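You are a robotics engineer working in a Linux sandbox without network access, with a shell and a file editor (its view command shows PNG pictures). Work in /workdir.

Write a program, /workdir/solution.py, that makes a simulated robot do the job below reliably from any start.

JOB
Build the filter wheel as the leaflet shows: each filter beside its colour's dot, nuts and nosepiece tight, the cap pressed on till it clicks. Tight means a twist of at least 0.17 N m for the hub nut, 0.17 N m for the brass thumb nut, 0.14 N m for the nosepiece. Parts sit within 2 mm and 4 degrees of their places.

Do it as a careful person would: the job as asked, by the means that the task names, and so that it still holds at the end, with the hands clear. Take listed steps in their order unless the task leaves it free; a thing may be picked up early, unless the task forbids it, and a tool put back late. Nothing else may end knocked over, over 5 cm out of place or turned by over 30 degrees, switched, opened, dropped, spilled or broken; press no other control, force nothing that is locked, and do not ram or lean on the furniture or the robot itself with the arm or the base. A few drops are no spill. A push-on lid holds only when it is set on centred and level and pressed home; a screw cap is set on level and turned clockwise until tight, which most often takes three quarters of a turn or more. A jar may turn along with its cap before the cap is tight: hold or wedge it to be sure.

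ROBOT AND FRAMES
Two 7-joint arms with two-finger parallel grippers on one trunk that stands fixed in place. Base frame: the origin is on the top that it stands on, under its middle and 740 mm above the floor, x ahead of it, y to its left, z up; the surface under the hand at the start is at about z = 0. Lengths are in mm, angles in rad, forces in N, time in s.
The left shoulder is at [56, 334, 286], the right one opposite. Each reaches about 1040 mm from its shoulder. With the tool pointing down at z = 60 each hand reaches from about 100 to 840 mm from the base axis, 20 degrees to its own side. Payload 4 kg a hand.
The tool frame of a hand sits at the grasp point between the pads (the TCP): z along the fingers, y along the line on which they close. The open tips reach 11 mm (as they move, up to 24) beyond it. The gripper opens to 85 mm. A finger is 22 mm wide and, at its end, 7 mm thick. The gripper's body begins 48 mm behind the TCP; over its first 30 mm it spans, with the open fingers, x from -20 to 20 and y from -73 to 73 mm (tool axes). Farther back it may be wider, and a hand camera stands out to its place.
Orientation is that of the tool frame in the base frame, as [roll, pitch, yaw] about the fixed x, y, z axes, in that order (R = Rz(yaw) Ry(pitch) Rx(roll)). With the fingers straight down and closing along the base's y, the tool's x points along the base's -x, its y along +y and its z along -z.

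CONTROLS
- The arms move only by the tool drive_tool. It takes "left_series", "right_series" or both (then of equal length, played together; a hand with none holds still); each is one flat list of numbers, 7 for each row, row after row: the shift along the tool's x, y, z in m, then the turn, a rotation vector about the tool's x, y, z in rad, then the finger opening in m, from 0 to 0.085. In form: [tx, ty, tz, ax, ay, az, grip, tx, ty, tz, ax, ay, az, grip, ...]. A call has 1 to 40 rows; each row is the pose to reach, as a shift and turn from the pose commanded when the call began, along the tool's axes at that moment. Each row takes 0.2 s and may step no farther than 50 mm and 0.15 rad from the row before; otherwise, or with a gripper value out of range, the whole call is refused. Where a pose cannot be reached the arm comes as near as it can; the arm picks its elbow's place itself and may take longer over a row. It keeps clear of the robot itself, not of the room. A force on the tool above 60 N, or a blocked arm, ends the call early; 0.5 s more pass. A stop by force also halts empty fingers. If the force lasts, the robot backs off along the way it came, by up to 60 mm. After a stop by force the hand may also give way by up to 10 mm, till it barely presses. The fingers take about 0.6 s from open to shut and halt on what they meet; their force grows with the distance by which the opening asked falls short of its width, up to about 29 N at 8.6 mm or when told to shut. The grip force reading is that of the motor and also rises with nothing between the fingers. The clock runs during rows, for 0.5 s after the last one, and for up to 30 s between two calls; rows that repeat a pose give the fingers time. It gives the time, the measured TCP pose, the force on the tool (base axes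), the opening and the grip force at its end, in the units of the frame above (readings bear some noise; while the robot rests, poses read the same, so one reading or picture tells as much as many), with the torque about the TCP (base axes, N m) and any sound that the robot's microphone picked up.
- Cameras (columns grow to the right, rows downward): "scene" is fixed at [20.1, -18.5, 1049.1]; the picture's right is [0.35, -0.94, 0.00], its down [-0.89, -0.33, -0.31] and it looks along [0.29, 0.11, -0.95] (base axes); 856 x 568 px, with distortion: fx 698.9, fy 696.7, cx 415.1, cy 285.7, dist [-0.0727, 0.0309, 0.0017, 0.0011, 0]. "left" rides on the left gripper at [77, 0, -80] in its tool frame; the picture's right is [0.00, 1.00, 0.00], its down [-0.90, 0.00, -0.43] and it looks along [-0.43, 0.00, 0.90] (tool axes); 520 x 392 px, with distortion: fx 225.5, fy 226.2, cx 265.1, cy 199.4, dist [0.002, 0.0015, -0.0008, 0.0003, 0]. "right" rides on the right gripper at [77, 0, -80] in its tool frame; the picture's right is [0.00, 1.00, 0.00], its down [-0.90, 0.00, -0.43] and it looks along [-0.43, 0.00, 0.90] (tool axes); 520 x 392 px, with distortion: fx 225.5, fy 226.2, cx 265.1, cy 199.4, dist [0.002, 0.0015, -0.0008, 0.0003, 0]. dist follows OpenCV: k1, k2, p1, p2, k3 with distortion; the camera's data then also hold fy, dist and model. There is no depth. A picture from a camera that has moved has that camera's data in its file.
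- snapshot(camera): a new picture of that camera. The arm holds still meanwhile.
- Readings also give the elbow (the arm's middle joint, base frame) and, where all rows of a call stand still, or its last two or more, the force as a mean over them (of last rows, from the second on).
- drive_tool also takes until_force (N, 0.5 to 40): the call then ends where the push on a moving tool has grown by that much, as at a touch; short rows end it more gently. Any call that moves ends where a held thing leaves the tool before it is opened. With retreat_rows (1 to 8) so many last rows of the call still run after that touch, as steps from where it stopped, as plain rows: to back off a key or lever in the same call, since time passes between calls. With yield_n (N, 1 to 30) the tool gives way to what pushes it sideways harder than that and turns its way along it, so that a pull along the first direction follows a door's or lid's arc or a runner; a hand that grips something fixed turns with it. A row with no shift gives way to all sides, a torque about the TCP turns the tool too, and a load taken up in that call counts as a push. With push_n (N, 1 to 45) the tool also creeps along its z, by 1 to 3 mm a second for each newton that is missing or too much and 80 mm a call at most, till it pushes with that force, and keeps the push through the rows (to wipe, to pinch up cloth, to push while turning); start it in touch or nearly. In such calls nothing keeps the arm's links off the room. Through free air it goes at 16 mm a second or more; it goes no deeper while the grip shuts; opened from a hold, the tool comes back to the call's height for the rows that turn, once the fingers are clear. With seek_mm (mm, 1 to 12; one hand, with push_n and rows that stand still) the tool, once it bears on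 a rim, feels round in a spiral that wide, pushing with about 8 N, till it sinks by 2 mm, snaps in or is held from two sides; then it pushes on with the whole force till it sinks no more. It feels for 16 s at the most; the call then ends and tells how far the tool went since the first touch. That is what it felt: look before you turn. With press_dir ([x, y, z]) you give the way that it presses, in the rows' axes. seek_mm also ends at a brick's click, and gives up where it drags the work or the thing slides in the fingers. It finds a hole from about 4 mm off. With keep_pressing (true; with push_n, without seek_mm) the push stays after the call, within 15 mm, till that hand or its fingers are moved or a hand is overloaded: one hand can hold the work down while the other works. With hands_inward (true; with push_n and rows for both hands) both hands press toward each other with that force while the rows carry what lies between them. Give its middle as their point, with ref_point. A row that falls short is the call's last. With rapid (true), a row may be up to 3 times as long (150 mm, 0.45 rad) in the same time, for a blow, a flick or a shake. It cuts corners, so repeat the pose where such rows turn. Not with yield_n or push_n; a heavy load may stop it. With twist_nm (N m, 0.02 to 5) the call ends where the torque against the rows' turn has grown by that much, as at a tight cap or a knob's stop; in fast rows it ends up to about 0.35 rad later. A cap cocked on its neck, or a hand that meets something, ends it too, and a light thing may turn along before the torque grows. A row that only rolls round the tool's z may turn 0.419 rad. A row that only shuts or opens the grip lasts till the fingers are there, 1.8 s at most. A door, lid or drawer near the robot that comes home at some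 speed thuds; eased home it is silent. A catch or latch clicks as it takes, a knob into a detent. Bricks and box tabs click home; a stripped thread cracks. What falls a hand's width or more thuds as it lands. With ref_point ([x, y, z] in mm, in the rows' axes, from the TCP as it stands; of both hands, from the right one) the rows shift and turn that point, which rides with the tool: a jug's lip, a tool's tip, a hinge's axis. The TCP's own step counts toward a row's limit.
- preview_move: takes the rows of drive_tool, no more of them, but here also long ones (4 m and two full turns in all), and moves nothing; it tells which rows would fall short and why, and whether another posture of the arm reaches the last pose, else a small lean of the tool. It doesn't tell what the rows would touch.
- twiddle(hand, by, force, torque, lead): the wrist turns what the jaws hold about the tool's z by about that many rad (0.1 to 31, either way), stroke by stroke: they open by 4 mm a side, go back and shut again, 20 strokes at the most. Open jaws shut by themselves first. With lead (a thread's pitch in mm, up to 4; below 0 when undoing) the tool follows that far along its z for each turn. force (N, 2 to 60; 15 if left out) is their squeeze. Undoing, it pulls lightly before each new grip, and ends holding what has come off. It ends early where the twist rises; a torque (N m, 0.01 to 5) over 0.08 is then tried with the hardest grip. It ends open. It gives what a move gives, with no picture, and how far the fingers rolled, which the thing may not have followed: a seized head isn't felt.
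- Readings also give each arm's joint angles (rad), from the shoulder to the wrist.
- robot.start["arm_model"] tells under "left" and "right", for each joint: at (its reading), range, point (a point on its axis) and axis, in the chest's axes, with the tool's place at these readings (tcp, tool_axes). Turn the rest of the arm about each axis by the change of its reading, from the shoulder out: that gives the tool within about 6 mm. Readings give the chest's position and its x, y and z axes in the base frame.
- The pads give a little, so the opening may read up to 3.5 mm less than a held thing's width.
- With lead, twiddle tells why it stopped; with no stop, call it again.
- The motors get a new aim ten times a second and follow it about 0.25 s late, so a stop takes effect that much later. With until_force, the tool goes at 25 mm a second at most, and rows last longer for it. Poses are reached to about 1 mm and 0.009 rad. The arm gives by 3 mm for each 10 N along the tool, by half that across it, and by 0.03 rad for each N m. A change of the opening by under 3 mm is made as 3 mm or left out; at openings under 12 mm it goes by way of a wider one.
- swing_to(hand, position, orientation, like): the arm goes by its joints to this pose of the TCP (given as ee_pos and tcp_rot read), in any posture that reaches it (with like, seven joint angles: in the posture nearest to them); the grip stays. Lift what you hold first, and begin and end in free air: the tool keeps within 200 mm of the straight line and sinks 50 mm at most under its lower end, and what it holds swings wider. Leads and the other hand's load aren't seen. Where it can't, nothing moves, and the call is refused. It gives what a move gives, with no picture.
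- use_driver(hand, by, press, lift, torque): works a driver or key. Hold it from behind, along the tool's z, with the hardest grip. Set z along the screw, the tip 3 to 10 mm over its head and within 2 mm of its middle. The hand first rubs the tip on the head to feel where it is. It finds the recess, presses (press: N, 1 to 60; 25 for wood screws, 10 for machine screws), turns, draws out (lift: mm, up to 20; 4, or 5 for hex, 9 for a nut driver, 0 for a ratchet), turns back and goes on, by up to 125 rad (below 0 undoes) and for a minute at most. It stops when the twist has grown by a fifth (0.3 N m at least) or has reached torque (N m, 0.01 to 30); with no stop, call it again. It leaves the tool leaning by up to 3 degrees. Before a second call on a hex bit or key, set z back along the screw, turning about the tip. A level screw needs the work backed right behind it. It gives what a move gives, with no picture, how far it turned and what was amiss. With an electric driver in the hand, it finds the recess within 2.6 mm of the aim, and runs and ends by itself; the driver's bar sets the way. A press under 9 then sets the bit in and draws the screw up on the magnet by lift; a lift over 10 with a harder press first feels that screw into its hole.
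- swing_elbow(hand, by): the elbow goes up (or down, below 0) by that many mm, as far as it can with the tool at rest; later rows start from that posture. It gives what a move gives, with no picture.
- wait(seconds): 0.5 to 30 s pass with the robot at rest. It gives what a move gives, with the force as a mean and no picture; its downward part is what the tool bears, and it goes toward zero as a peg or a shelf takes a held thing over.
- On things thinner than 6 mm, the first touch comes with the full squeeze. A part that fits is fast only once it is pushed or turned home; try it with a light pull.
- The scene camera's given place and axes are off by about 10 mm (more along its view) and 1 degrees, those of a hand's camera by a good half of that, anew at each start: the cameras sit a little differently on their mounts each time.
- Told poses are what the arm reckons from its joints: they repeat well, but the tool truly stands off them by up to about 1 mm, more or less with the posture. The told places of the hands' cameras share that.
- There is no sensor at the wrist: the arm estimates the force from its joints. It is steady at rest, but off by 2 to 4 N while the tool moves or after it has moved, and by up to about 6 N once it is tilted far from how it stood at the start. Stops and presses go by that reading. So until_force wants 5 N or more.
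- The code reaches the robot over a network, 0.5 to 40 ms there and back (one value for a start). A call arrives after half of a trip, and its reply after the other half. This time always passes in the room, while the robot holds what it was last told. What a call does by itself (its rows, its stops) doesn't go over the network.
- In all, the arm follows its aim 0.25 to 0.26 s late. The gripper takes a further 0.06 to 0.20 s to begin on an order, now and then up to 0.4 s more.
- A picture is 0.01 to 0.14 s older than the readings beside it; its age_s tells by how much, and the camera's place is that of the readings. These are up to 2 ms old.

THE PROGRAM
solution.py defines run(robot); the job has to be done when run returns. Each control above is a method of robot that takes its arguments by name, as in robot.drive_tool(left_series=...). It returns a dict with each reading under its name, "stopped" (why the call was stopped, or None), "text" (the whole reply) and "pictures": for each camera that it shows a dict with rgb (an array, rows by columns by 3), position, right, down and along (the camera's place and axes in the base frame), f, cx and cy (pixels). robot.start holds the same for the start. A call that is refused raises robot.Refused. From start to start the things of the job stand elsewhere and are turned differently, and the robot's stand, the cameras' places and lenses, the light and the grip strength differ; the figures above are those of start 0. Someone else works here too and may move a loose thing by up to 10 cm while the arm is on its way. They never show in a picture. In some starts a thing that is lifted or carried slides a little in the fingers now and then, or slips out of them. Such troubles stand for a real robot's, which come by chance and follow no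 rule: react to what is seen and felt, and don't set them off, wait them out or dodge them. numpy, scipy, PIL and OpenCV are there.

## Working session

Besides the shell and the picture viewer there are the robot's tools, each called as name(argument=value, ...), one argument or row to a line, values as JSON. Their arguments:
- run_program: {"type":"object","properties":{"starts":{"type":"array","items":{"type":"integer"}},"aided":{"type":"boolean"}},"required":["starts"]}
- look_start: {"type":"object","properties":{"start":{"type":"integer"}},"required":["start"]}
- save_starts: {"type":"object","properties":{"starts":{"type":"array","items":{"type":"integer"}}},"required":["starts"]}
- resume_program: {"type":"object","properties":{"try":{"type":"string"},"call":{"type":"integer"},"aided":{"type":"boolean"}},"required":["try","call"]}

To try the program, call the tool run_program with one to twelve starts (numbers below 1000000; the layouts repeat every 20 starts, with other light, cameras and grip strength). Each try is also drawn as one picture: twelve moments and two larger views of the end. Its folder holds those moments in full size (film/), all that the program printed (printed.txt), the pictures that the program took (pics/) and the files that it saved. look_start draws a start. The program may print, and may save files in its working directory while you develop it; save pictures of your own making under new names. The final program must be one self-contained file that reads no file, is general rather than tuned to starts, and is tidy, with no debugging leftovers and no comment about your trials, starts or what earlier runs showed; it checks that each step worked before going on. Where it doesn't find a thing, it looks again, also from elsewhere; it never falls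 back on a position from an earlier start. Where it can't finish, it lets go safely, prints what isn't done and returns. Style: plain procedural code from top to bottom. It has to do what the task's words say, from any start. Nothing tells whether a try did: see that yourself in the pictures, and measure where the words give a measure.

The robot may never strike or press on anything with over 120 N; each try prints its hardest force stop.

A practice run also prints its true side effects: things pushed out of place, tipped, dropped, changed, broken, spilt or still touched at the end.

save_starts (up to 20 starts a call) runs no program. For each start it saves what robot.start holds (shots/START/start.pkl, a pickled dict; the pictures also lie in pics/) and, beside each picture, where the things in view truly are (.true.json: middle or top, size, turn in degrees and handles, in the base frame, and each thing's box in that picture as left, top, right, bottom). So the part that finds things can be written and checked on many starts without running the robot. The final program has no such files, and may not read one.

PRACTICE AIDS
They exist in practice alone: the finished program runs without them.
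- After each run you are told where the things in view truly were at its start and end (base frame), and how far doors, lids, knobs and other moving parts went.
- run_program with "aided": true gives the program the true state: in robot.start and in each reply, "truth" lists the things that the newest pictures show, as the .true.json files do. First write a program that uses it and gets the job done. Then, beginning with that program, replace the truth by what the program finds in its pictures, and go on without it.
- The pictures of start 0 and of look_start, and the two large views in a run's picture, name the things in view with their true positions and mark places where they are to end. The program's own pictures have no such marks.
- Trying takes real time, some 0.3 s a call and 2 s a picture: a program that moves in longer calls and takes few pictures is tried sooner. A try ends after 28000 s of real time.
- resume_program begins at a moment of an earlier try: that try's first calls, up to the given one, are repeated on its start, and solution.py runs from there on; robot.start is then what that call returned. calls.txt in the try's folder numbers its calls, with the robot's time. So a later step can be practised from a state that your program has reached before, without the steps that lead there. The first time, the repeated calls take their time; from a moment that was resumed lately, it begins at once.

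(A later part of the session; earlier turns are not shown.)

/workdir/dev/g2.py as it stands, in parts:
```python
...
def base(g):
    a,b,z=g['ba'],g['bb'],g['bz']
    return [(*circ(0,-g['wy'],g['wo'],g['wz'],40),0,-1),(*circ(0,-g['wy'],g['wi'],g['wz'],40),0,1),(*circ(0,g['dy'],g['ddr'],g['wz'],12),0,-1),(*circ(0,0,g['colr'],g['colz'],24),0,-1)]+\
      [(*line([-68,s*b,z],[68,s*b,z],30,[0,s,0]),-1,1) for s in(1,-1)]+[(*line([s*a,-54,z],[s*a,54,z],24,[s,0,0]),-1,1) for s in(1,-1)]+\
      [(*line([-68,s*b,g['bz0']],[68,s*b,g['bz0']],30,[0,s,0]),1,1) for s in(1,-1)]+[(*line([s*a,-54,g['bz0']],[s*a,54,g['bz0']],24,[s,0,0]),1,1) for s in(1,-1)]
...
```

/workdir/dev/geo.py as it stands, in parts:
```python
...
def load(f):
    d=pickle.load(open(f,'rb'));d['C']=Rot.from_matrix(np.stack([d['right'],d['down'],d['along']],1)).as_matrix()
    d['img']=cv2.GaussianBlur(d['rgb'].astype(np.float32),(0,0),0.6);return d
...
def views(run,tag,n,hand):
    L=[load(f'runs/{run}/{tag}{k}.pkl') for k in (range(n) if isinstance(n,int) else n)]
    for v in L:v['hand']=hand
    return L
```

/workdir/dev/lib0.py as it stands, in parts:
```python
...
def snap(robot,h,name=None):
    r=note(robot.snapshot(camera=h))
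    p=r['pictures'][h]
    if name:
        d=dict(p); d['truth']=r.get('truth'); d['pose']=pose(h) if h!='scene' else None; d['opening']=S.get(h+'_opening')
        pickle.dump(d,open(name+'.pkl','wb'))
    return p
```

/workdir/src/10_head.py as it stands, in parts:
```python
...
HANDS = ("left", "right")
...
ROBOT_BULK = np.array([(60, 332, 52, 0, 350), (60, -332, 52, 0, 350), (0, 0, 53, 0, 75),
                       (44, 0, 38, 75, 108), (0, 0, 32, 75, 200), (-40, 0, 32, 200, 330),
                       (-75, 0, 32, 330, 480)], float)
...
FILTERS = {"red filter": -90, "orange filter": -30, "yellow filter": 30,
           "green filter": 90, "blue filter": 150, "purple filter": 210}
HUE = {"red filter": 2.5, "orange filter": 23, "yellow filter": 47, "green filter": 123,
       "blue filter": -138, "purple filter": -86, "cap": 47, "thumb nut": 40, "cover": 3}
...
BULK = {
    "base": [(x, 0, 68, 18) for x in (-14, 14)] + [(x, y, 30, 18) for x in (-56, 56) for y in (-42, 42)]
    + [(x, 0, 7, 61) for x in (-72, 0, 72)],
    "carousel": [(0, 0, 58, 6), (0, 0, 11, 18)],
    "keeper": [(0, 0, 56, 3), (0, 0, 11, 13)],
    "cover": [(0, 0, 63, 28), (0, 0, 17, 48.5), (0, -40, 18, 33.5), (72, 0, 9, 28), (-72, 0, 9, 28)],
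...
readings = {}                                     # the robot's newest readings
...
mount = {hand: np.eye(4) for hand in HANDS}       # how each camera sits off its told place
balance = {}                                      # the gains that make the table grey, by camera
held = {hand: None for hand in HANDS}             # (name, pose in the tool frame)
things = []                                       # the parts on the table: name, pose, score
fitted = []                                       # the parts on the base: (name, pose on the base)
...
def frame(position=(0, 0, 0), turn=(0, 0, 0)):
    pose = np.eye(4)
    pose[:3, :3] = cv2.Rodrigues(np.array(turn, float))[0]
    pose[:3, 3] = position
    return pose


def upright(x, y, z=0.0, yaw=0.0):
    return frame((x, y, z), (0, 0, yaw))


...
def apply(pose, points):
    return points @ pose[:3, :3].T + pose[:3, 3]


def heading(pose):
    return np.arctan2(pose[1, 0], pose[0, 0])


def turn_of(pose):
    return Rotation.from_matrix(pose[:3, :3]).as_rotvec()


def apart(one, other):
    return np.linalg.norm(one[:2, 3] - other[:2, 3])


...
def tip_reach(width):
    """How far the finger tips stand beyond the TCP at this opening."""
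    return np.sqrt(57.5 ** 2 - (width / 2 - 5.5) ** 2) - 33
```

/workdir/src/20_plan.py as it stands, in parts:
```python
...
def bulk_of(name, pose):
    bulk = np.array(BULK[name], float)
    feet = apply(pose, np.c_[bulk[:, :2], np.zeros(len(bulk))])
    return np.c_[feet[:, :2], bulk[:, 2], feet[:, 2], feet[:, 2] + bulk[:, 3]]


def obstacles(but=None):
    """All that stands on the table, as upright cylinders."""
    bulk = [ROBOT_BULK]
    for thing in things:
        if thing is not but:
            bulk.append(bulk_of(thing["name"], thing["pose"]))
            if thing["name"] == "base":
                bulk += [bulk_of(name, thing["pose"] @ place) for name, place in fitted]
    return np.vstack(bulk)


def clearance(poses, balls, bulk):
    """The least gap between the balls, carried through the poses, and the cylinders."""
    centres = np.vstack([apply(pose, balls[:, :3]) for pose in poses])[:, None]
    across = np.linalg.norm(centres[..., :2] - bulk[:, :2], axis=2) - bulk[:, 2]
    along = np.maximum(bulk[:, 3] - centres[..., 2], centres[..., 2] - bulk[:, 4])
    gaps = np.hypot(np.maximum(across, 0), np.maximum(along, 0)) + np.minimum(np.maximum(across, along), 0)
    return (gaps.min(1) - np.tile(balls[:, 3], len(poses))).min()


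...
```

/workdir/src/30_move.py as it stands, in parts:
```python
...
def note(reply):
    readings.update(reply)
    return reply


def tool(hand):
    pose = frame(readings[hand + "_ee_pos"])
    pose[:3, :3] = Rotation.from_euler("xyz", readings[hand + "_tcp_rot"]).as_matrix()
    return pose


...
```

run_program(
  starts=[25,31,22,34],
  aided=true,
)

```text
start 25: the program ran to its end; ended at 65 s after 38 calls; force stops 0; side effects: none; picture: runs/008_start25/film.png
truly, at the start (base frame, mm): drive base middle [217.0, -100.0, 31.0], turned -114.0 degrees; filter carousel middle [449.0, 51.0, 9.0], turned 169.0 degrees; red filter middle [222.0, 94.0, 8.0], turned 72.0 degrees; orange filter middle [277.0, 53.0, 8.0], turned -166.0 degrees; yellow filter middle [291.0, 107.0, 8.0], turned 139.0 degrees; green filter middle [349.0, 21.0, 8.0], turned 72.0 degrees; blue filter middle [141.0, 242.0, 8.0], turned -5.0 degrees; purple filter middle [263.0, 181.0, 8.0], turned -18.0 degrees; black keeper plate middle [209.0, -283.0, 7.0], turned 100.0 degrees; red wheel cover middle [431.0, -179.0, 24.0], turned 139.0 degrees; hub nut middle [320.0, -384.0, 6.0], turned 105.0 degrees; brass thumb nut middle [448.0, -331.0, 6.0], turned 134.0 degrees; brass thumb nut middle [382.0, -360.0, 6.0], turned -104.0 degrees; nosepiece middle [480.0, 171.0, 20.0], turned 118.0 degrees; yellow dust cap middle [549.0, -396.0, 7.0], turned -121.0 degrees; filter wheel leaflet middle [655.0, -112.0, 133.0], turned -90.0 degrees
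truly, at the end (base frame, mm): drive base middle [217.0, -100.0, 31.0], turned -114.0 degrees; filter carousel middle [449.0, 51.0, 9.0], turned 169.0 degrees; red filter middle [222.0, 94.0, 8.0], turned 72.0 degrees; orange filter middle [277.0, 53.0, 8.0], turned -166.0 degrees; yellow filter middle [291.0, 107.0, 8.0], turned 139.0 degrees; green filter middle [349.0, 21.0, 8.0], turned 72.0 degrees; blue filter middle [141.0, 242.0, 8.0], turned -5.0 degrees; purple filter middle [263.0, 181.0, 8.0], turned -18.0 degrees; black keeper plate middle [209.0, -283.0, 7.0], turned 100.0 degrees; red wheel cover middle [431.0, -179.0, 24.0], turned 139.0 degrees; hub nut middle [320.0, -384.0, 6.0], turned 105.0 degrees; brass thumb nut middle [448.0, -331.0, 6.0], turned 134.0 degrees; brass thumb nut middle [382.0, -360.0, 6.0], turned -104.0 degrees; nosepiece middle [480.0, 171.0, 20.0], turned 118.0 degrees; filter wheel leaflet middle [655.0, -112.0, 133.0], turned -90.0 degrees
[1] left True
[2] right True
[20] True [0.037, 0.152, 0.689, 2.238, -0.143, 0.789, 0.344]
[38] True [0.042, 0.162, 0.37, 2.201, -0.084, 0.792, 0.387]
cpu 0.4

start 31: the program ran to its end; ended at 66 s after 38 calls; force stops 0; side effects: none; picture: runs/008_start31/film.png
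truly, at the start (base frame, mm): drive base middle [223.0, 115.0, 31.0], turned 164.0 degrees; filter carousel middle [486.0, 530.0, 9.0], turned 7.0 degrees; red filter middle [451.0, 336.0, 8.0], turned -11.0 degrees; orange filter middle [458.0, 215.0, 8.0], turned 31.0 degrees; yellow filter middle [258.0, 327.0, 8.0], turned -135.0 degrees; green filter middle [261.0, 264.0, 8.0], turned -115.0 degrees; blue filter middle [318.0, 318.0, 8.0], turned -8.0 degrees; purple filter middle [520.0, 301.0, 8.0], turned 21.0 degrees; black keeper plate middle [308.0, -82.0, 7.0], turned -119.0 degrees; red wheel cover middle [471.0, 44.0, 24.0], turned 93.0 degrees; brass thumb nut middle [287.0, -252.0, 6.0], turned -166.0 degrees; brass thumb nut middle [424.0, -332.0, 6.0], turned -86.0 degrees; nosepiece middle [570.0, 388.0, 20.0], turned 131.0 degrees; yellow dust cap middle [450.0, -161.0, 7.0], turned 99.0 degrees; filter wheel leaflet middle [659.0, 100.0, 133.0], turned -90.0 degrees
truly, at the end (base frame, mm): drive base middle [223.0, 115.0, 31.0], turned 164.0 degrees; filter carousel middle [486.0, 530.0, 9.0], turned 7.0 degrees; red filter middle [451.0, 336.0, 8.0], turned -11.0 degrees; orange filter middle [458.0, 215.0, 8.0], turned 31.0 degrees; yellow filter middle [258.0, 327.0, 8.0], turned -135.0 degrees; green filter middle [261.0, 264.0, 8.0], turned -115.0 degrees; blue filter middle [318.0, 318.0, 8.0], turned -8.0 degrees; purple filter middle [520.0, 301.0, 8.0], turned 21.0 degrees; black keeper plate middle [308.0, -82.0, 7.0], turned -119.0 degrees; red wheel cover middle [471.0, 44.0, 24.0], turned 93.0 degrees; brass thumb nut middle [287.0, -252.0, 6.0], turned -166.0 degrees; brass thumb nut middle [424.0, -332.0, 6.0], turned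 -86.0 degrees; nosepiece middle [570.0, 388.0, 20.0], turned 131.0 degrees; yellow dust cap middle [450.0, -161.0, 7.0], turned 99.0 degrees
[1] left True
[2] right True
[13] no reach left 0
[20] True [-0.08, 0.15, 0.557, 2.232, -0.115, 0.785, 0.311]
[38] True [0.19, 0.171, 0.552, 2.204, -0.133, 0.796, 0.443]
cpu 0.4

start 22: the program ran to its end; ended at 68 s after 40 calls; force stops 0; side effects: none; picture: runs/008_start22/film.png
truly, at the start (base frame, mm): drive base middle [410.0, 36.0, 31.0], turned 3.0 degrees; filter carousel middle [429.0, 207.0, 9.0], turned -5.0 degrees; red filter middle [120.0, 139.0, 8.0], turned -117.0 degrees; orange filter middle [162.0, 1.0, 8.0], turned -85.0 degrees; yellow filter middle [182.0, 225.0, 8.0], turned -5.0 degrees; green filter middle [218.0, 142.0, 8.0], turned -82.0 degrees; blue filter middle [264.0, 261.0, 8.0], turned -154.0 degrees; purple filter middle [334.0, 175.0, 8.0], turned -92.0 degrees; black keeper plate middle [205.0, -180.0, 7.0], turned 43.0 degrees; red wheel cover middle [404.0, -190.0, 24.0], turned -99.0 degrees; hub nut middle [320.0, -353.0, 6.0], turned -109.0 degrees; brass thumb nut middle [178.0, -290.0, 6.0], turned 73.0 degrees; brass thumb nut middle [228.0, -469.0, 6.0], turned -98.0 degrees; nosepiece middle [407.0, 377.0, 20.0], turned 150.0 degrees; yellow dust cap middle [502.0, -352.0, 7.0], turned 71.0 degrees; filter wheel leaflet middle [609.0, 0.0, 133.0], turned -90.0 degrees
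truly, at the end (base frame, mm): drive base middle [410.0, 36.0, 31.0], turned 3.0 degrees; filter carousel middle [429.0, 207.0, 9.0], turned -5.0 degrees; red filter middle [120.0, 139.0, 8.0], turned -117.0 degrees; orange filter middle [162.0, 1.0, 8.0], turned -85.0 degrees; yellow filter middle [182.0, 225.0, 8.0], turned -5.0 degrees; green filter middle [218.0, 142.0, 8.0], turned -82.0 degrees; blue filter middle [264.0, 261.0, 8.0], turned -154.0 degrees; purple filter middle [334.0, 175.0, 8.0], turned -92.0 degrees; black keeper plate middle [205.0, -180.0, 7.0], turned 43.0 degrees; red wheel cover middle [404.0, -190.0, 24.0], turned -99.0 degrees; hub nut middle [320.0, -353.0, 6.0], turned -109.0 degrees; brass thumb nut middle [178.0, -290.0, 6.0], turned 73.0 degrees; brass thumb nut middle [228.0, -469.0, 6.0], turned -98.0 degrees; nosepiece middle [407.0, 377.0, 20.0], turned 150.0 degrees; yellow dust cap middle [502.0, -352.0, 7.0], turned 71.0 degrees
[1] left True
[2] right True
[21] True [-0.155, 0.145, 0.468, 2.225, -0.099, 0.787, 0.284]
[40] True [0.044, 0.161, 0.384, 2.206, -0.093, 0.789, 0.394]
cpu 0.4

start 34: the program ran to its end; ended at 67 s after 39 calls; force stops 0; side effects: none; picture: runs/008_start34/film.png
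truly, at the start (base frame, mm): drive base middle [272.0, -86.0, 31.0], turned 47.0 degrees; filter carousel middle [444.0, 155.0, 9.0], turned -86.0 degrees; red filter middle [309.0, 116.0, 8.0], turned 167.0 degrees; orange filter middle [260.0, 110.0, 8.0], turned -14.0 degrees; yellow filter middle [402.0, 407.0, 8.0], turned 4.0 degrees; green filter middle [185.0, 200.0, 8.0], turned -39.0 degrees; blue filter middle [361.0, 296.0, 8.0], turned 47.0 degrees; purple filter middle [247.0, 166.0, 8.0], turned 104.0 degrees; black keeper plate middle [414.0, -477.0, 7.0], turned 177.0 degrees; red wheel cover middle [462.0, -220.0, 24.0], turned -93.0 degrees; hub nut middle [272.0, -239.0, 6.0], turned -117.0 degrees; brass thumb nut middle [313.0, -291.0, 6.0], turned 75.0 degrees; brass thumb nut middle [215.0, -417.0, 6.0], turned -154.0 degrees; nosepiece middle [567.0, 337.0, 20.0], turned 136.0 degrees; yellow dust cap middle [475.0, -370.0, 7.0], turned -99.0 degrees; filter wheel leaflet middle [654.0, 15.0, 133.0], turned -89.0 degrees
truly, at the end (base frame, mm): drive base middle [272.0, -86.0, 31.0], turned 47.0 degrees; filter carousel middle [444.0, 155.0, 9.0], turned -86.0 degrees; red filter middle [309.0, 116.0, 8.0], turned 167.0 degrees; orange filter middle [260.0, 110.0, 8.0], turned -14.0 degrees; yellow filter middle [402.0, 407.0, 8.0], turned 4.0 degrees; green filter middle [185.0, 200.0, 8.0], turned -39.0 degrees; blue filter middle [361.0, 296.0, 8.0], turned 47.0 degrees; purple filter middle [247.0, 166.0, 8.0], turned 104.0 degrees; black keeper plate middle [414.0, -477.0, 7.0], turned 177.0 degrees; red wheel cover middle [462.0, -220.0, 24.0], turned -93.0 degrees; hub nut middle [272.0, -239.0, 6.0], turned -117.0 degrees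; brass thumb nut middle [313.0, -291.0, 6.0], turned 75.0 degrees; brass thumb nut middle [215.0, -417.0, 6.0], turned -154.0 degrees; nosepiece middle [567.0, 337.0, 20.0], turned 136.0 degrees; yellow dust cap middle [475.0, -370.0, 7.0], turned -99.0 degrees
[1] left True
[2] right True
[21] True [-0.178, 0.141, 0.436, 2.222, -0.086, 0.794, 0.269]
[39] True [-0.049, 0.157, 0.267, 2.199, -0.059, 0.789, 0.356]
cpu 0.4
```

```bash
cd /workdir && cat > dev/logs.py <<'E'
import pickle,cv2,numpy as np
def load_log(run):
    L=pickle.load(open(f'/workdir/runs/{run}/log.pkl','rb'))
    for n,kw,r in L:
        if isinstance(r,dict):
            for c,p in r['pictures'].items(): p['rgb']=cv2.imdecode(p['rgb'],1)
    return L
def snaps(L): return [(i,kw['camera'],r) for i,(n,kw,r) in enumerate(L) if n=='snapshot']
def montage(ims,cols,out,sc=1):
    ims=[cv2.resize(i,None,fx=sc,fy=sc,interpolation=cv2.INTER_AREA if sc<1 else cv2.INTER_CUBIC) for i in ims]
    h=max(i.shape[0] for i in ims);w=max(i.shape[1] for i in ims)
    ims=[cv2.copyMakeBorder(i,0,h-i.shape[0],0,w-i.shape[1],0) for i in ims]
    while len(ims)%cols: ims.append(0*ims[0])
    cv2.imwrite(out,np.vstack([np.hstack(ims[i:i+cols]) for i in range(0,len(ims),cols)])[...,::-1])
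E
python3 - <<'E'
exec(open('dev/logs.py').read())
L=load_log('008_start25');S=snaps(L)
print([(n,list(r['pictures'])) for n,kw,r in L[:8]])
montage([r['pictures'][c]['rgb'] for i,c,r in S],4,'v/a.png',0.9)
print(S[0][2]['pictures']['left'].keys())
E
```

```text
[('start', ['scene', 'right', 'left']), ('swing_to', []), ('swing_to', []), ('drive_tool', []), ('snapshot', ['left']), ('drive_tool', []), ('snapshot', ['left']), ('drive_tool', [])]
dict_keys(['position', 'right', 'down', 'along', 'f', 'cx', 'cy', 'fy', 'dist', 'model', 'age_s', 'rgb'])
```

View /workdir/v/a.png

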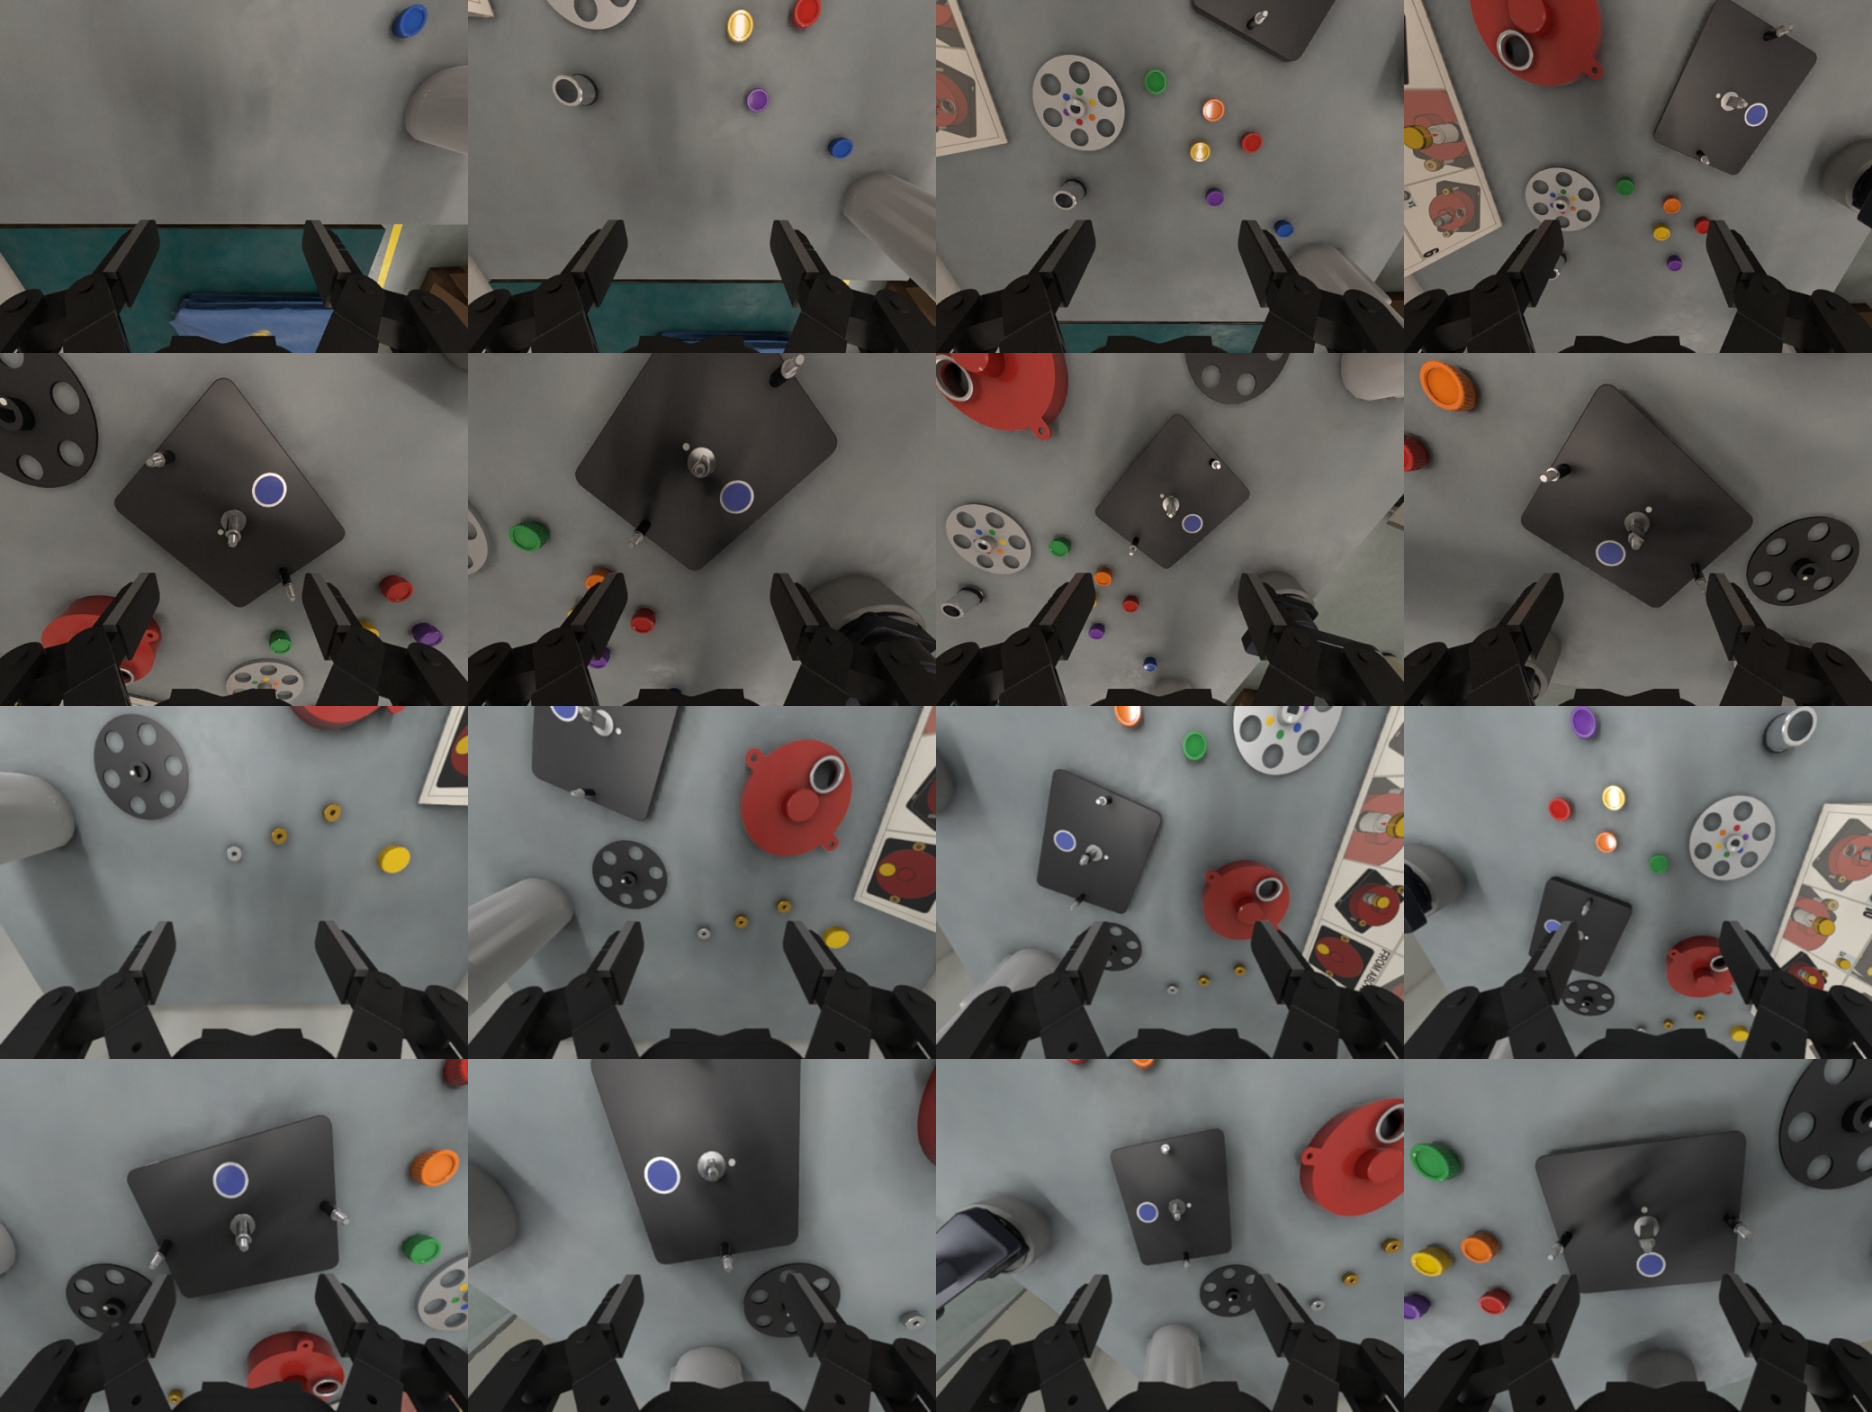

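```bash
cd /workdir && cat > src/40_see.py <<'E'


# ---------------------------------------------------------------- what the parts look like

# The colour inside an edge less the colour outside it; EITHER takes any contrast.
LIGHT, DARK, EITHER = np.ones(3) / 3, -np.ones(3) / 3, np.zeros(3)
# On which side of a part an edge shows, seen from the camera.
NEAR, FAR, ALL_ROUND = 1, -1, 0
CHROMA = np.array([[1, -0.5, -0.5], [0, 0.866, -0.866]])


def tint(name):
    hue = np.radians(HUE[name])
    return np.array([np.cos(hue), np.sin(hue)]) @ CHROMA


def spoke(radius, degrees):
    return radius * np.cos(np.radians(degrees)), radius * np.sin(np.radians(degrees))


def circle(middle, z, radius, count, tone, side=ALL_ROUND, arc=(0, 360)):
    """Points on a round edge, as rows of x, y, z, the outward normal's x and y, side and tone."""
    x, y = spoke(1, arc[0] + (arc[1] - arc[0]) * (np.arange(count) + 0.5) / count)
    return np.c_[middle[0] + radius * x, middle[1] + radius * y, 0 * x + z, x, y, np.tile([side, *tone], (count, 1))]


def segment(start, end, z, count, tone, side=ALL_ROUND):
    """The same for a straight edge with its outside on the right."""
    x, y = np.linspace(start, end, count).T
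    along = np.subtract(end, start) / np.linalg.norm(np.subtract(end, start))
    return np.c_[x, y, np.tile([z, along[1], -along[0], side, *tone], (count, 1))]


AXIS, WINDOW, POSTS = (0, 0), (0, -40), ((72, 0), (-72, 0))
BASE_SIDES = [((-68, -68.1), (68, -68.1)), ((82.1, -54), (82.1, 54)),
              ((68, 68.1), (-68, 68.1)), ((-82.1, 54), (-82.1, -54))]
EDGES = {name: np.vstack(edges) for name, edges in {
    "base": [circle(WINDOW, 18, 14.1, 32, LIGHT), circle(WINDOW, 18, 11.9, 32, DARK), circle((0, 16), 18, 2.5, 10, LIGHT)]
    + [segment(*ends, z, 24, DARK, side) for ends in BASE_SIDES for z, side in ((17.1, FAR), (0.5, NEAR))],
    "carousel": [circle(AXIS, 6, 58, 72, LIGHT)]
    + [circle(spoke(40, angle), 6, 12.25, 20, DARK) for angle in FILTERS.values()]
    + [circle(spoke(18.8, angle), 6, 4.4, 10, tint(name)) for name, angle in FILTERS.items()],
    "keeper": [circle(AXIS, 3, 56, 72, DARK, FAR), circle(AXIS, 0, 56, 72, DARK, NEAR), circle((0, 7.45), 13, 2.2, 8, LIGHT)]
    + [circle(spoke(40, angle), z, 10.4, 20, LIGHT, side) for angle in FILTERS.values() for z, side in ((3, NEAR), (0, FAR))],
    "cover": [circle(AXIS, 28, 63, 90, tint("cover"), FAR), circle(AXIS, 0, 63, 90, tint("cover"), NEAR),
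              circle(WINDOW, 33.5, 17.8, 36, -tint("cover"), NEAR), circle(WINDOW, 33.5, 17.8, 36, LIGHT, FAR),
              circle(WINDOW, 33.5, 14.7, 36, DARK)]
    + [circle(post, 28, 9, 16, tint("cover"), FAR, (way - 85, way + 85)) for post, way in zip(POSTS, (0, 180))]
    + [circle(post, 28, 3.4, 12, -tint("cover"), NEAR) for post in POSTS],
    "hub nut": [circle(AXIS, 11, 11, 36, EITHER, FAR), circle(AXIS, 0, 11, 36, EITHER, NEAR), circle(AXIS, 11, 3.5, 16, DARK)],
    "thumb nut": [circle(AXIS, 12, 11, 36, tint("thumb nut"), FAR), circle(AXIS, 0, 11, 36, tint("thumb nut"), NEAR),
                  circle(AXIS, 12, 3.5, 16, DARK)],
    "nosepiece": [circle(AXIS, 40, 15, 36, EITHER), circle(AXIS, 40, 12, 36, DARK)],
    "cap": [circle(AXIS, 14, 19, 48, tint("cap"), FAR), circle(AXIS, 0, 19, 48, tint("cap"), NEAR)],
    **{name: [circle(AXIS, 16.5, 14, 40, tint(name), FAR), circle(AXIS, 5, 14, 40, tint(name), NEAR)] for name in FILTERS},
}.items()}
# The ring by which a part is searched for (middle, z, radius), and the radius at which its colour is read.
RING = {"base": (WINDOW, 18, 13, 7), "carousel": (AXIS, 6, 58, 55), "keeper": (AXIS, 3, 56, 53),
        "cover": (AXIS, 28, 63, 59), "hub nut": (AXIS, 11, 11, 7), "thumb nut": (AXIS, 12, 11, 7),
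        "nosepiece": (AXIS, 40, 13.5, 13.5), "cap": (AXIS, 14, 19, 15),
        **{name: (AXIS, 16.5, 14, 12) for name in FILTERS}}
# The marks that tell the six like turns of a disc apart: place and colour.
MARKS = {"carousel": [((*spoke(18.8, angle), 6), tint(name)) for name, angle in FILTERS.items()],
         "keeper": [((0, 7.45, 13), LIGHT)]}
KEYED = ("base", "carousel", "keeper", "cover")


# ---------------------------------------------------------------- pictures

def look(robot, hand):
    """A picture from a hand's camera, with what is needed to measure in it."""
    picture = note(robot.snapshot(camera=hand))["pictures"][hand]
    camera = frame(picture["position"])
    camera[:3, :3] = Rotation.from_matrix(np.array([picture[key] for key in ("right", "down", "along")]).T).as_matrix()
    image = cv2.GaussianBlur(picture["rgb"].astype(np.float32), (0, 0), 0.6)
    if hand not in balance:
        balance[hand] = 110 / np.median(image[:200, 100:-100], (0, 1))
    return {"hand": hand, "camera": camera, "lens": picture, "image": image * balance[hand], "tool": tool(hand),
            "width": readings[hand + "_opening"], "held": held[hand]}


def eye(view):
    return view["camera"] @ mount[view["hand"]]


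def project(view, points):
    camera, lens = eye(view), view["lens"]
    local = (points - camera[:3, 3]) @ camera[:3, :3]
    depth = np.maximum(local[..., 2], 1.0)
    x, y = np.clip(local[..., 0] / depth, -2, 2), np.clip(local[..., 1] / depth, -2, 2)
    k1, k2, p1, p2 = lens["dist"][:4]
    square = x * x + y * y
    scale = 1 + square * (k1 + k2 * square)
    return np.stack([lens["cx"] + lens["f"] * (x * scale + 2 * p1 * x * y + p2 * (square + 2 * x * x)),
                     lens["cy"] + lens["fy"] * (y * scale + 2 * p2 * x * y + p1 * (square + 2 * y * y))], -1)


def sample(view, pixels):
    grid = pixels.astype(np.float32).reshape(len(pixels), -1, 2)
    colours = cv2.remap(view["image"], grid, None, cv2.INTER_CUBIC, borderMode=cv2.BORDER_REPLICATE)
    return colours.reshape(*pixels.shape[:-1], 3)


def in_picture(view, points):
    """Which points lie in the picture and not behind the gripper."""
    pixels = project(view, points)
    free = ((pixels > 4) & (pixels < np.array(view["image"].shape[1::-1]) - 5)).all(-1)
    back = np.linalg.inv(view["tool"])
    camera = apply(back, eye(view)[:3, 3])
    rays = apply(back, points) - camera
    tip, half = tip_reach(view["width"]), view["width"] / 2
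    boxes = [((-22, -75, -80), (22, 75, -44))]
    for sign in (1, -1):
        boxes += [((-12.5, sign * (half - 1), tip - 40), (12.5, sign * (half + 11), tip + 1.5)),
                  ((-16, sign * (half + 4), tip - 60), (16, sign * (half + 26), tip - 27)),
                  ((-21, sign * (half / 2 + 2), -50), (21, sign * (half / 2 + 52), tip - 42))]
    for corners in boxes:
        one, other = ((corner - camera) / (rays + 1e-9) for corner in corners)
        free &= np.minimum(one, other).max(-1) > np.minimum(np.maximum(one, other).min(-1), 1)
    return free


def hidden_by(name, pose, camera, points, own=False):
    """Which points a part hides from the camera; its own edges are not hidden by the piece that they lie on."""
    back = np.linalg.inv(pose)
    points, camera = apply(back, points), apply(back, camera)
    rays = camera - points
    hidden = np.zeros(points.shape[:-1], bool)
    for x, y, radius, top in BULK[name]:
        low, high = (np.clip((z - points[..., 2]) / rays[..., 2], 0, 1) for z in (0, top))
        offset = points[..., :2] - (x, y)
        nearest = np.clip(-(offset * rays[..., :2]).sum(-1) / ((rays[..., :2] ** 2).sum(-1) + 1e-9), low, high)
        crossed = np.linalg.norm(offset + nearest[..., None] * rays[..., :2], axis=-1) < radius + 0.5
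        crossed &= (high - low) * rays[..., 2] > 1
        hidden |= crossed & ~(own & (np.linalg.norm(offset, axis=-1) < radius + 1))
    return hidden


def visible(view, name, pose, points):
    """Which points of a part show in the view, for all that is known to stand about."""
    camera = eye(view)[:3, 3]
    free = in_picture(view, points) & ~hidden_by(name, pose, camera, points, own=True)
    others = [(other, place) for other, place in scene() if apart(place, pose) < 170]
    if view["held"]:
        others.append((view["held"][0], view["tool"] @ view["held"][1]))
    for other, place in others:
        if other != name or np.linalg.norm(place[:3, 3] - pose[:3, 3]) > 30 and name == "thumb nut":
            free &= ~hidden_by(other, place, camera, points)
    return free


# ---------------------------------------------------------------- measuring a part by its edges

def edges_in(view, name, pose):
    """The part's edge points that show: in space, in the picture, their normals there, and their tones."""
    model = EDGES[name]
    points = apply(pose, model[:, :3])
    normals = model[:, 3:5] @ pose[:3, :2].T
    rays = eye(view)[:3, 3] - points
    facing = (rays * normals).sum(1) / np.linalg.norm(rays, axis=1)
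    shown = ((model[:, 5] == ALL_ROUND) | (model[:, 5] * facing > 0)) & visible(view, name, pose, points)
    points, normals = points[shown], normals[shown]
    pixels = project(view, points)
    along = project(view, points + 0.1 * np.cross(pose[:3, 2], normals)) - pixels
    across = along[:, ::-1] * (-1, 1) / (np.linalg.norm(along, axis=1)[:, None] + 1e-9)
    return points, pixels, across, model[shown, 6:]


def find_edges(view, pixels, across, tones, reach):
    """How far along its normal each point finds its edge, and how clear that edge is (0 to 1)."""
    steps = np.arange(-reach - 1, reach + 1.01, 0.5)
    spots = pixels[:, None] + steps[:, None] * across[:, None]
    aside = 0.7 * across[:, None, ::-1] * (1, -1)
    profiles = (sample(view, spots + aside) + sample(view, spots - aside)) / 2
    drops = profiles[:, :-2] - profiles[:, 2:]
    contrast = np.where(tones.any(1)[:, None], (drops * tones[:, None]).sum(2), np.linalg.norm(drops, axis=2) / 1.73)
    before, middle, after = contrast[:, :-2], contrast[:, 1:-1], contrast[:, 2:]
    peaks = np.where((middle >= before) & (middle >= after), middle, 0) * (1 - 0.5 * (steps[2:-2] / reach) ** 2)
    best = np.arange(len(pixels)), peaks.argmax(1)
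    bend = np.minimum(before[best] - 2 * middle[best] + after[best], -1e-6)
    offsets = steps[2:-2][best[1]] + np.clip(0.25 * (before[best] - after[best]) / bend, -0.25, 0.25)
    return offsets, np.clip((peaks[best] - 2) / 8, 0, 1)


def motions(pivot, points):
    """How the points move for a shift along, and a turn about, each axis of the pivot (a turn of 1 is 0.01 rad)."""
    axes = pivot[:3, :3].T
    return np.array([np.broadcast_to(axis, points.shape) for axis in axes]
                    + [0.01 * np.cross(axis, points - pivot[:3, 3]) for axis in axes])


def fit(name, pose, views, free="xy", reaches=(5, 3, 2, 1.5), calibrate=False):
    """Moves the part's pose till its edges lie on those in the views; gives it with the share that do.

    free names what may change: the place (x, y, z), the tilt (a, b) and, of a keyed part, the turn.
    With calibrate, the mount of the views' camera is fitted too.
    """
    loose = np.array([axis in free for axis in "xyzab"] + [name in KEYED] + [calibrate] * 6)
    for reach in reaches:
        slopes, offsets, clearness = [], [], []
        for view in views:
            points, pixels, across, tones = edges_in(view, name, pose)
            if len(points) >= 8:
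                moves = np.concatenate([motions(pose, points), -motions(eye(view), points)])[loose]
                slopes.append(((project(view, points + 0.01 * moves) - pixels) * across).sum(2).T / 0.01)
                found = find_edges(view, pixels, across, tones, reach)
                offsets.append(found[0])
                clearness.append(found[1])
        if not slopes:
            return pose, 0.0
        slopes, offsets, clearness = np.vstack(slopes), np.concatenate(offsets), np.concatenate(clearness)
        misses, change = offsets, np.zeros(12)
        for softness in (reach, reach / 2, reach / 4, reach / 4):
            weighted = slopes.T * clearness / (1 + (misses / softness) ** 2)
            change[loose] = np.linalg.solve(weighted @ slopes + 0.03 * np.eye(loose.sum()), weighted @ offsets)
            misses = offsets - slopes @ change[loose]
        pose = pose @ frame(change[:3], 0.01 * change[3:6])
        if calibrate:
            mount[views[0]["hand"]] = mount[views[0]["hand"]] @ frame(change[6:9], 0.01 * change[9:])
    return pose, float((clearness * (np.abs(misses) < 0.8)).sum() / (len(misses) + 4))


# ---------------------------------------------------------------- finding parts

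def ring_places(name, views, corners, count):
    """The places between two corners of the table where the views show most of the part's ring."""
    _, z, radius, _ = RING[name]
    cell, margin = 1.5, radius + 6
    x, y = np.meshgrid(*(np.arange(low - margin, high + margin, cell) for low, high in zip(*corners)))
    points = np.stack([x, y, 0 * x + z], -1)
    grain, seen = np.zeros(x.shape, complex), np.zeros(x.shape)
    for view in views:
        camera = eye(view)[:3, 3]
        near = np.hypot(x - camera[0], y - camera[1]) < 1.2 * camera[2]
        if near.any():
            part = np.ix_(near.any(1), near.any(0))
            weight = near[part] & in_picture(view, points[part])
            if view["held"]:
                weight &= ~hidden_by(view["held"][0], view["tool"] @ view["held"][1], camera, points[part])
            flat = sample(view, project(view, points[part]))
            slope = (cv2.Sobel(flat, -1, 1, 0) + 1j * cv2.Sobel(flat, -1, 0, 1)) / 8
            grain[part] += weight * (slope ** 2).mean(2) / ((np.abs(slope) ** 2).mean(2) + 12)
            seen[part] += weight
    span = np.arange(-int(margin / cell), int(margin / cell) + 1) * cell
    spokes = span[None] + 1j * span[:, None] + 1e-9
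    band = np.exp(-0.5 * ((np.abs(spokes) - radius) / 1.2) ** 2)
    band /= band.sum()
    kernel = band * (spokes / np.abs(spokes)) ** 2
    score = cv2.filter2D(grain.real, -1, kernel.real) + cv2.filter2D(grain.imag, -1, kernel.imag)
    score /= cv2.filter2D(seen, -1, band) + 0.4
    if name in HUE or name == "base":
        score *= colour_map(name, views, points, score > 0.1)
    peaks = np.argwhere((score == cv2.dilate(score, np.ones((13, 13)))) & (score > 0.1))
    return [points[row, column, :2] for row, column in sorted(peaks, key=lambda peak: -score[tuple(peak)])[:count]]
E
cat > dev/off.py <<'E'
import glob,sys,time
np_=None
for f in sorted(glob.glob('/workdir/src/[1-8]*.py')): exec(open(f).read())
exec(open('/workdir/dev/logs.py').read())
np.set_printoptions(precision=2,suppress=True,linewidth=170)
NAMES={'drive base':'base','filter carousel':'carousel','black keeper plate':'keeper','red wheel cover':'cover','brass thumb nut':'thumb nut','yellow dust cap':'cap'}
class Fake:
    def __init__(s,r): s.r=r
    def snapshot(s,camera): return s.r
def view_of(c,r): return look(Fake(r),c)
def reset():
    balance.clear();things.clear();fitted.clear()
    for h in HANDS: mount[h]=np.eye(4);held[h]=None
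def truths(L):
    T=[]
    for n,kw,r in L:
        if isinstance(r,dict):
            for t in r.get('truth',[]) or []:
                nm=NAMES.get(t['name'],t['name'])
                if nm in BULK and not any(a==nm and (nm!='thumb nut' or np.hypot(*(p[:2,3]-t['centre'][:2]))<20) for a,p in T):
                    T.append((nm,upright(t['centre'][0],t['centre'][1],0,np.radians(t['yaw']))))
    return T
def overlay(view,name,pose,sc=4,half=None,gain=1.0):
    P,uv,n,tones=edges_in(view,name,pose)
    allp=project(view,apply(pose,EDGES[name][:,:3]))
    c=(allp.max(0)+allp.min(0))/2
    if half is None: half=int((allp.max(0)-allp.min(0)).max()/2+12)
    size=sc if sc>50 else 2*half*sc; s=size/(2*half)
    M=np.array([[s,0,size/2-s*c[0]],[0,s,size/2-s*c[1]]])
    im=cv2.warpAffine(np.clip(view['lens']['rgb']*balance[view['hand']]*gain,0,255).astype(np.uint8),M,(int(size),int(size)),flags=cv2.INTER_CUBIC)
    for q in uv: cv2.circle(im,tuple(int(a) for a in (M@[*q,1]*16).round()),16,(0,255,255),-1,cv2.LINE_AA,4)
    return im
def pz(p): return np.r_[p[:3,3],np.degrees(turn_of(upright(0,0,0,-heading(p))@p)[:2]),np.degrees(heading(p))]
def pm(m): return np.r_[m[:3,3],np.degrees(turn_of(m))]
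E
python3 - <<'E'
s=open('/workdir/src/20_plan.py').read()
old=s[s.index("def obstacles(but=None):"):s.index("def clearance(")]
new='''def scene(but=None):
    """The name and pose of all that stands on the table or on the base."""
    parts = [(thing["name"], thing["pose"]) for thing in things if thing is not but]
    return parts + [(name, pose @ place) for base, pose in parts if base == "base" for name, place in fitted]


def obstacles(but=None):
    return np.vstack([ROBOT_BULK] + [bulk_of(name, pose) for name, pose in scene(but)])


'''
open('/workdir/src/20_plan.py','w').write(s.replace(old,new))
E
cat > dev/t5.py <<'E'
exec(open('dev/off.py').read())
ims=[]
for run in ('008_start25','008_start31','008_start22','008_start34'):
    reset();L=load_log(run);V=[view_of(c,r) for i,c,r in snaps(L)];T=truths(L)
    b=[p for n,p in T if n=='base'][0]
    for k,h in enumerate(HANDS):
        vs=V[8*k+4:8*k+8];t=time.time()
        p,q=fit('base',b,vs,'xy',(14,10,6,4,2,1.5,1.5),True)
        p2,q2=fit('base',p,vs,'xyab',(1.5,1.5),False)
        print(run,h,pz(p)-pz(b),round(q,2),pm(mount[h]),round(time.time()-t,2),pz(p2)-pz(b),balance[h])
        for v in vs:
            p1,q1=fit('base',p,[v],'xyz',(2,1.5,1.5));print('     ',pz(p1)-pz(p),round(q1,2))
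E
python3 dev/t5.py
```

```text
Traceback (most recent call last):
  File "/workdir/dev/t5.py", line 4, in <module>
    reset();L=load_log(run);V=[view_of(c,r) for i,c,r in snaps(L)];T=truths(L)
                               ~~~~~~~^^^^^
  File "<string>", line 10, in view_of
  File "<string>", line 78, in look
  File "<string>", line 9, in tool
KeyError: 'left_ee_pos'
```

```bash
cd /workdir && cat >> dev/off.py <<'E'
def views_of(L):
    V=[]
    for i,(n,kw,r) in enumerate(L):
        if not isinstance(r,dict): continue
        if n=='snapshot': v=view_of(kw['camera'],r);v['call']=i;V.append(v)
        else: note(r)
    return V
E
sed -i 's/V=\[view_of(c,r) for i,c,r in snaps(L)\]/V=views_of(L)/' dev/t5.py; python3 dev/t5.py; python3 -c "
exec(open('dev/logs.py').read())
L=load_log('008_start25');r=snaps(L)[0][2];print(r.keys(),r['text'][:300]);print({k:v for k,v in r['pictures']['left'].items() if k!='rgb'})"
```

```text
008_start25 left [-0.77  0.04  0.    0.    0.    0.4 ] 0.97 [ 4.24 -0.09 -3.35  0.09  0.22 -0.07] 0.07 [-0.77  0.05 -0.   -0.11  0.05  0.39] [0.93 0.95 1.  ]
      [-0.04 -0.08 -0.03  0.    0.   -0.03] 0.98
      [-0.04  0.1   0.06  0.    0.   -0.05] 0.97
      [ 0.14 -0.13  0.53  0.    0.   -0.07] 0.92
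      [ 0.13 -0.05  0.04  0.    0.    0.08] 0.93
008_start25 right [ 0.22 -0.19  0.    0.    0.    0.46] 0.95 [-3.69  0.42 -5.95 -0.35 -0.04  0.3 ] 0.07 [ 0.23 -0.19  0.    0.01 -0.08  0.48] [0.88 0.85 0.85]
      [ 0.   -0.04 -0.04  0.    0.   -0.04] 0.96
      [-0.08 -0.11 -0.25  0.    0.   -0.02] 0.97
      [ 0.09  0.22 -0.01  0.    0.   -0.08] 0.97
      [ 0.16 -0.1   0.34  0.    0.    0.02] 0.82
008_start31 left [ 0.92  0.26  0.    0.    0.   -0.21] 0.96 [-0.89  0.49 11.04 -0.15  0.41 -0.21] 0.07 [ 0.92  0.26 -0.   -0.02 -0.07 -0.21] [1.   0.97 0.97]
      [-0.    0.08 -0.03  0.    0.    0.01] 0.98
      [ 0.1  -0.08  0.03  0.    0.    0.02] 0.91
      [ 0.09 -0.06  0.34  0.    0.    0.  ] 0.91
      [-0.11  0.   -0.15  0.    0.   -0.01] 0.98
008_start31 right [-0.    0.67  0.    0.    0.   -0.67] 0.92 [ 6.29  1.46 -4.66  0.26  0.01  0.26] 0.07 [-0.01  0.67  0.   -0.1   0.02 -0.67] [0.95 0.93 0.96]
      [ 0.01 -0.04  0.18  0.    0.    0.02] 0.96
      [ 0.04  0.12 -0.16  0.    0.    0.05] 0.89
      [-0.15 -0.11 -0.62  0.    0.    0.05] 0.85
      [-0.06 -0.08  0.1   0.    0.   -0.04] 0.91
008_start22 left [ 0.48 -0.79  0.    0.    0.    0.12] 0.9 [-1.99  0.35 -0.77 -0.72  0.7  -0.04] 0.07 [ 0.48 -0.8   0.   -0.08  0.    0.12] [0.96 0.92 0.95]
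      [-0.03  0.04  0.15  0.    0.    0.03] 0.89
      [ 0.04 -0.05 -0.23  0.    0.   -0.01] 0.97
      [ 0.13 -0.08  0.21  0.    0.   -0.04] 0.76
      [-0.09 -0.01 -0.01  0.    0.   -0.05] 0.92
008_start22 right [ 1.13 -0.95  0.    0.    0.   -0.36] 0.91 [ 1.52 -5.99 -1.01 -0.73  0.34 -0.03] 0.07 [ 1.13 -0.95  0.   -0.1  -0.06 -0.35] [0.97 0.95 1.  ]
      [-0.    0.03  0.25  0.    0.   -0.06] 0.91
      [-0.01 -0.01 -0.12  0.    0.    0.  ] 0.97
      [ 0.08  0.12  0.05  0.    0.   -0.05] 0.85
      [-0.1  -0.   -0.09  0.    0.    0.06] 0.84
008_start34 left [1.02 0.83 0.   0.   0.   0.11] 0.94 [ 5.15  4.62 10.64 -0.11 -0.    0.06] 0.07 [1.02 0.84 0.   0.17 0.07 0.1 ] [1.03 0.94 0.93]
      [ 0.06  0.03 -0.14  0.    0.    0.02] 0.97
      [ 0.01 -0.05 -0.1   0.    0.    0.06] 0.96
      [ 0.06 -0.24  0.33  0.    0.   -0.01] 0.84
      [-0.01  0.05  0.16  0.    0.   -0.03] 0.93
008_start34 right [1.13 0.76 0.   0.   0.   0.53] 0.95 [-2.54  3.12  0.45  0.08  0.47  0.38] 0.07 [ 1.13  0.77 -0.   -0.02  0.08  0.52] [0.89 0.85 0.85]
      [ 0.04 -0.13 -0.16  0.    0.   -0.02] 0.95
      [0.13 0.17 0.08 0.   0.   0.01] 0.97
      [-0.02  0.05  0.23  0.    0.   -0.03] 0.97
      [-0.14 -0.    0.04  0.    0.   -0.02] 0.85
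dict_keys(['stopped', 'text', 'taken', 'truth', 'pictures']) taken
{'position': array([329.7, 301.9, 281.1]), 'right': array([-1.    ,  0.0014, -0.0037]), 'down': array([-3.000e-04,  9.034e-01,  4.290e-01]), 'along': array([ 0.004 ,  0.429 , -0.9034]), 'f': 225.5, 'cx': 265.1, 'cy': 199.4, 'fy': 226.2, 'dist': array([ 0.002 ,  0.0015, -0.0008,  0.0003,  0.    ]), 'model': 'radial', 'age_s': 0.101}
```

```bash
cd /workdir && cat > dev/t6.py <<'E'
exec(open('dev/off.py').read())
for run in ('008_start25','008_start31'):
    reset();L=load_log(run);V=views_of(L)
    for v in V: print(pm(np.linalg.inv(v['tool'])@v['camera']))
E
python3 dev/t6.py | head -20
```

```text
[ 77.78   0.42 -81.02 -19.96 -19.97  88.39]
[ 77.84   0.01 -81.06 -20.06 -20.04  88.37]
[ 77.76   0.31 -81.33 -20.03 -20.01  88.38]
[ 77.64   0.44 -81.17 -19.95 -19.99  88.39]
[ 77.39  -0.62 -80.9  -20.04 -19.97  88.31]
[ 77.61   0.32 -81.2  -20.08 -19.99  88.34]
[ 77.69   0.48 -80.9  -20.04 -20.03  88.39]
[ 76.04   0.76 -81.2  -19.94 -19.94  88.31]
[ 76.31   0.52 -81.12 -19.99 -19.97  88.43]
[ 76.28   0.27 -81.11 -19.95 -19.88  88.35]
[ 76.44   0.84 -80.87 -19.97 -19.97  88.44]
[ 76.3    0.12 -80.9  -19.98 -19.91  88.38]
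[ 75.88  -0.15 -80.9  -19.97 -19.91  88.4 ]
[ 76.6    1.03 -81.2  -19.92 -20.04  88.38]
[ 76.63   0.96 -81.1  -19.91 -19.98  88.38]
[ 77.79   0.2  -81.06 -19.96 -20.03  88.34]
[ 76.18  -0.95 -81.62 -19.88 -19.92  88.34]
[ 76.28  -1.19 -81.52 -19.92 -19.99  88.4 ]
[ 76.28  -0.49 -81.22 -19.9  -19.98  88.4 ]
[ 76.28  -0.75 -81.12 -19.98 -19.91  88.43]
```

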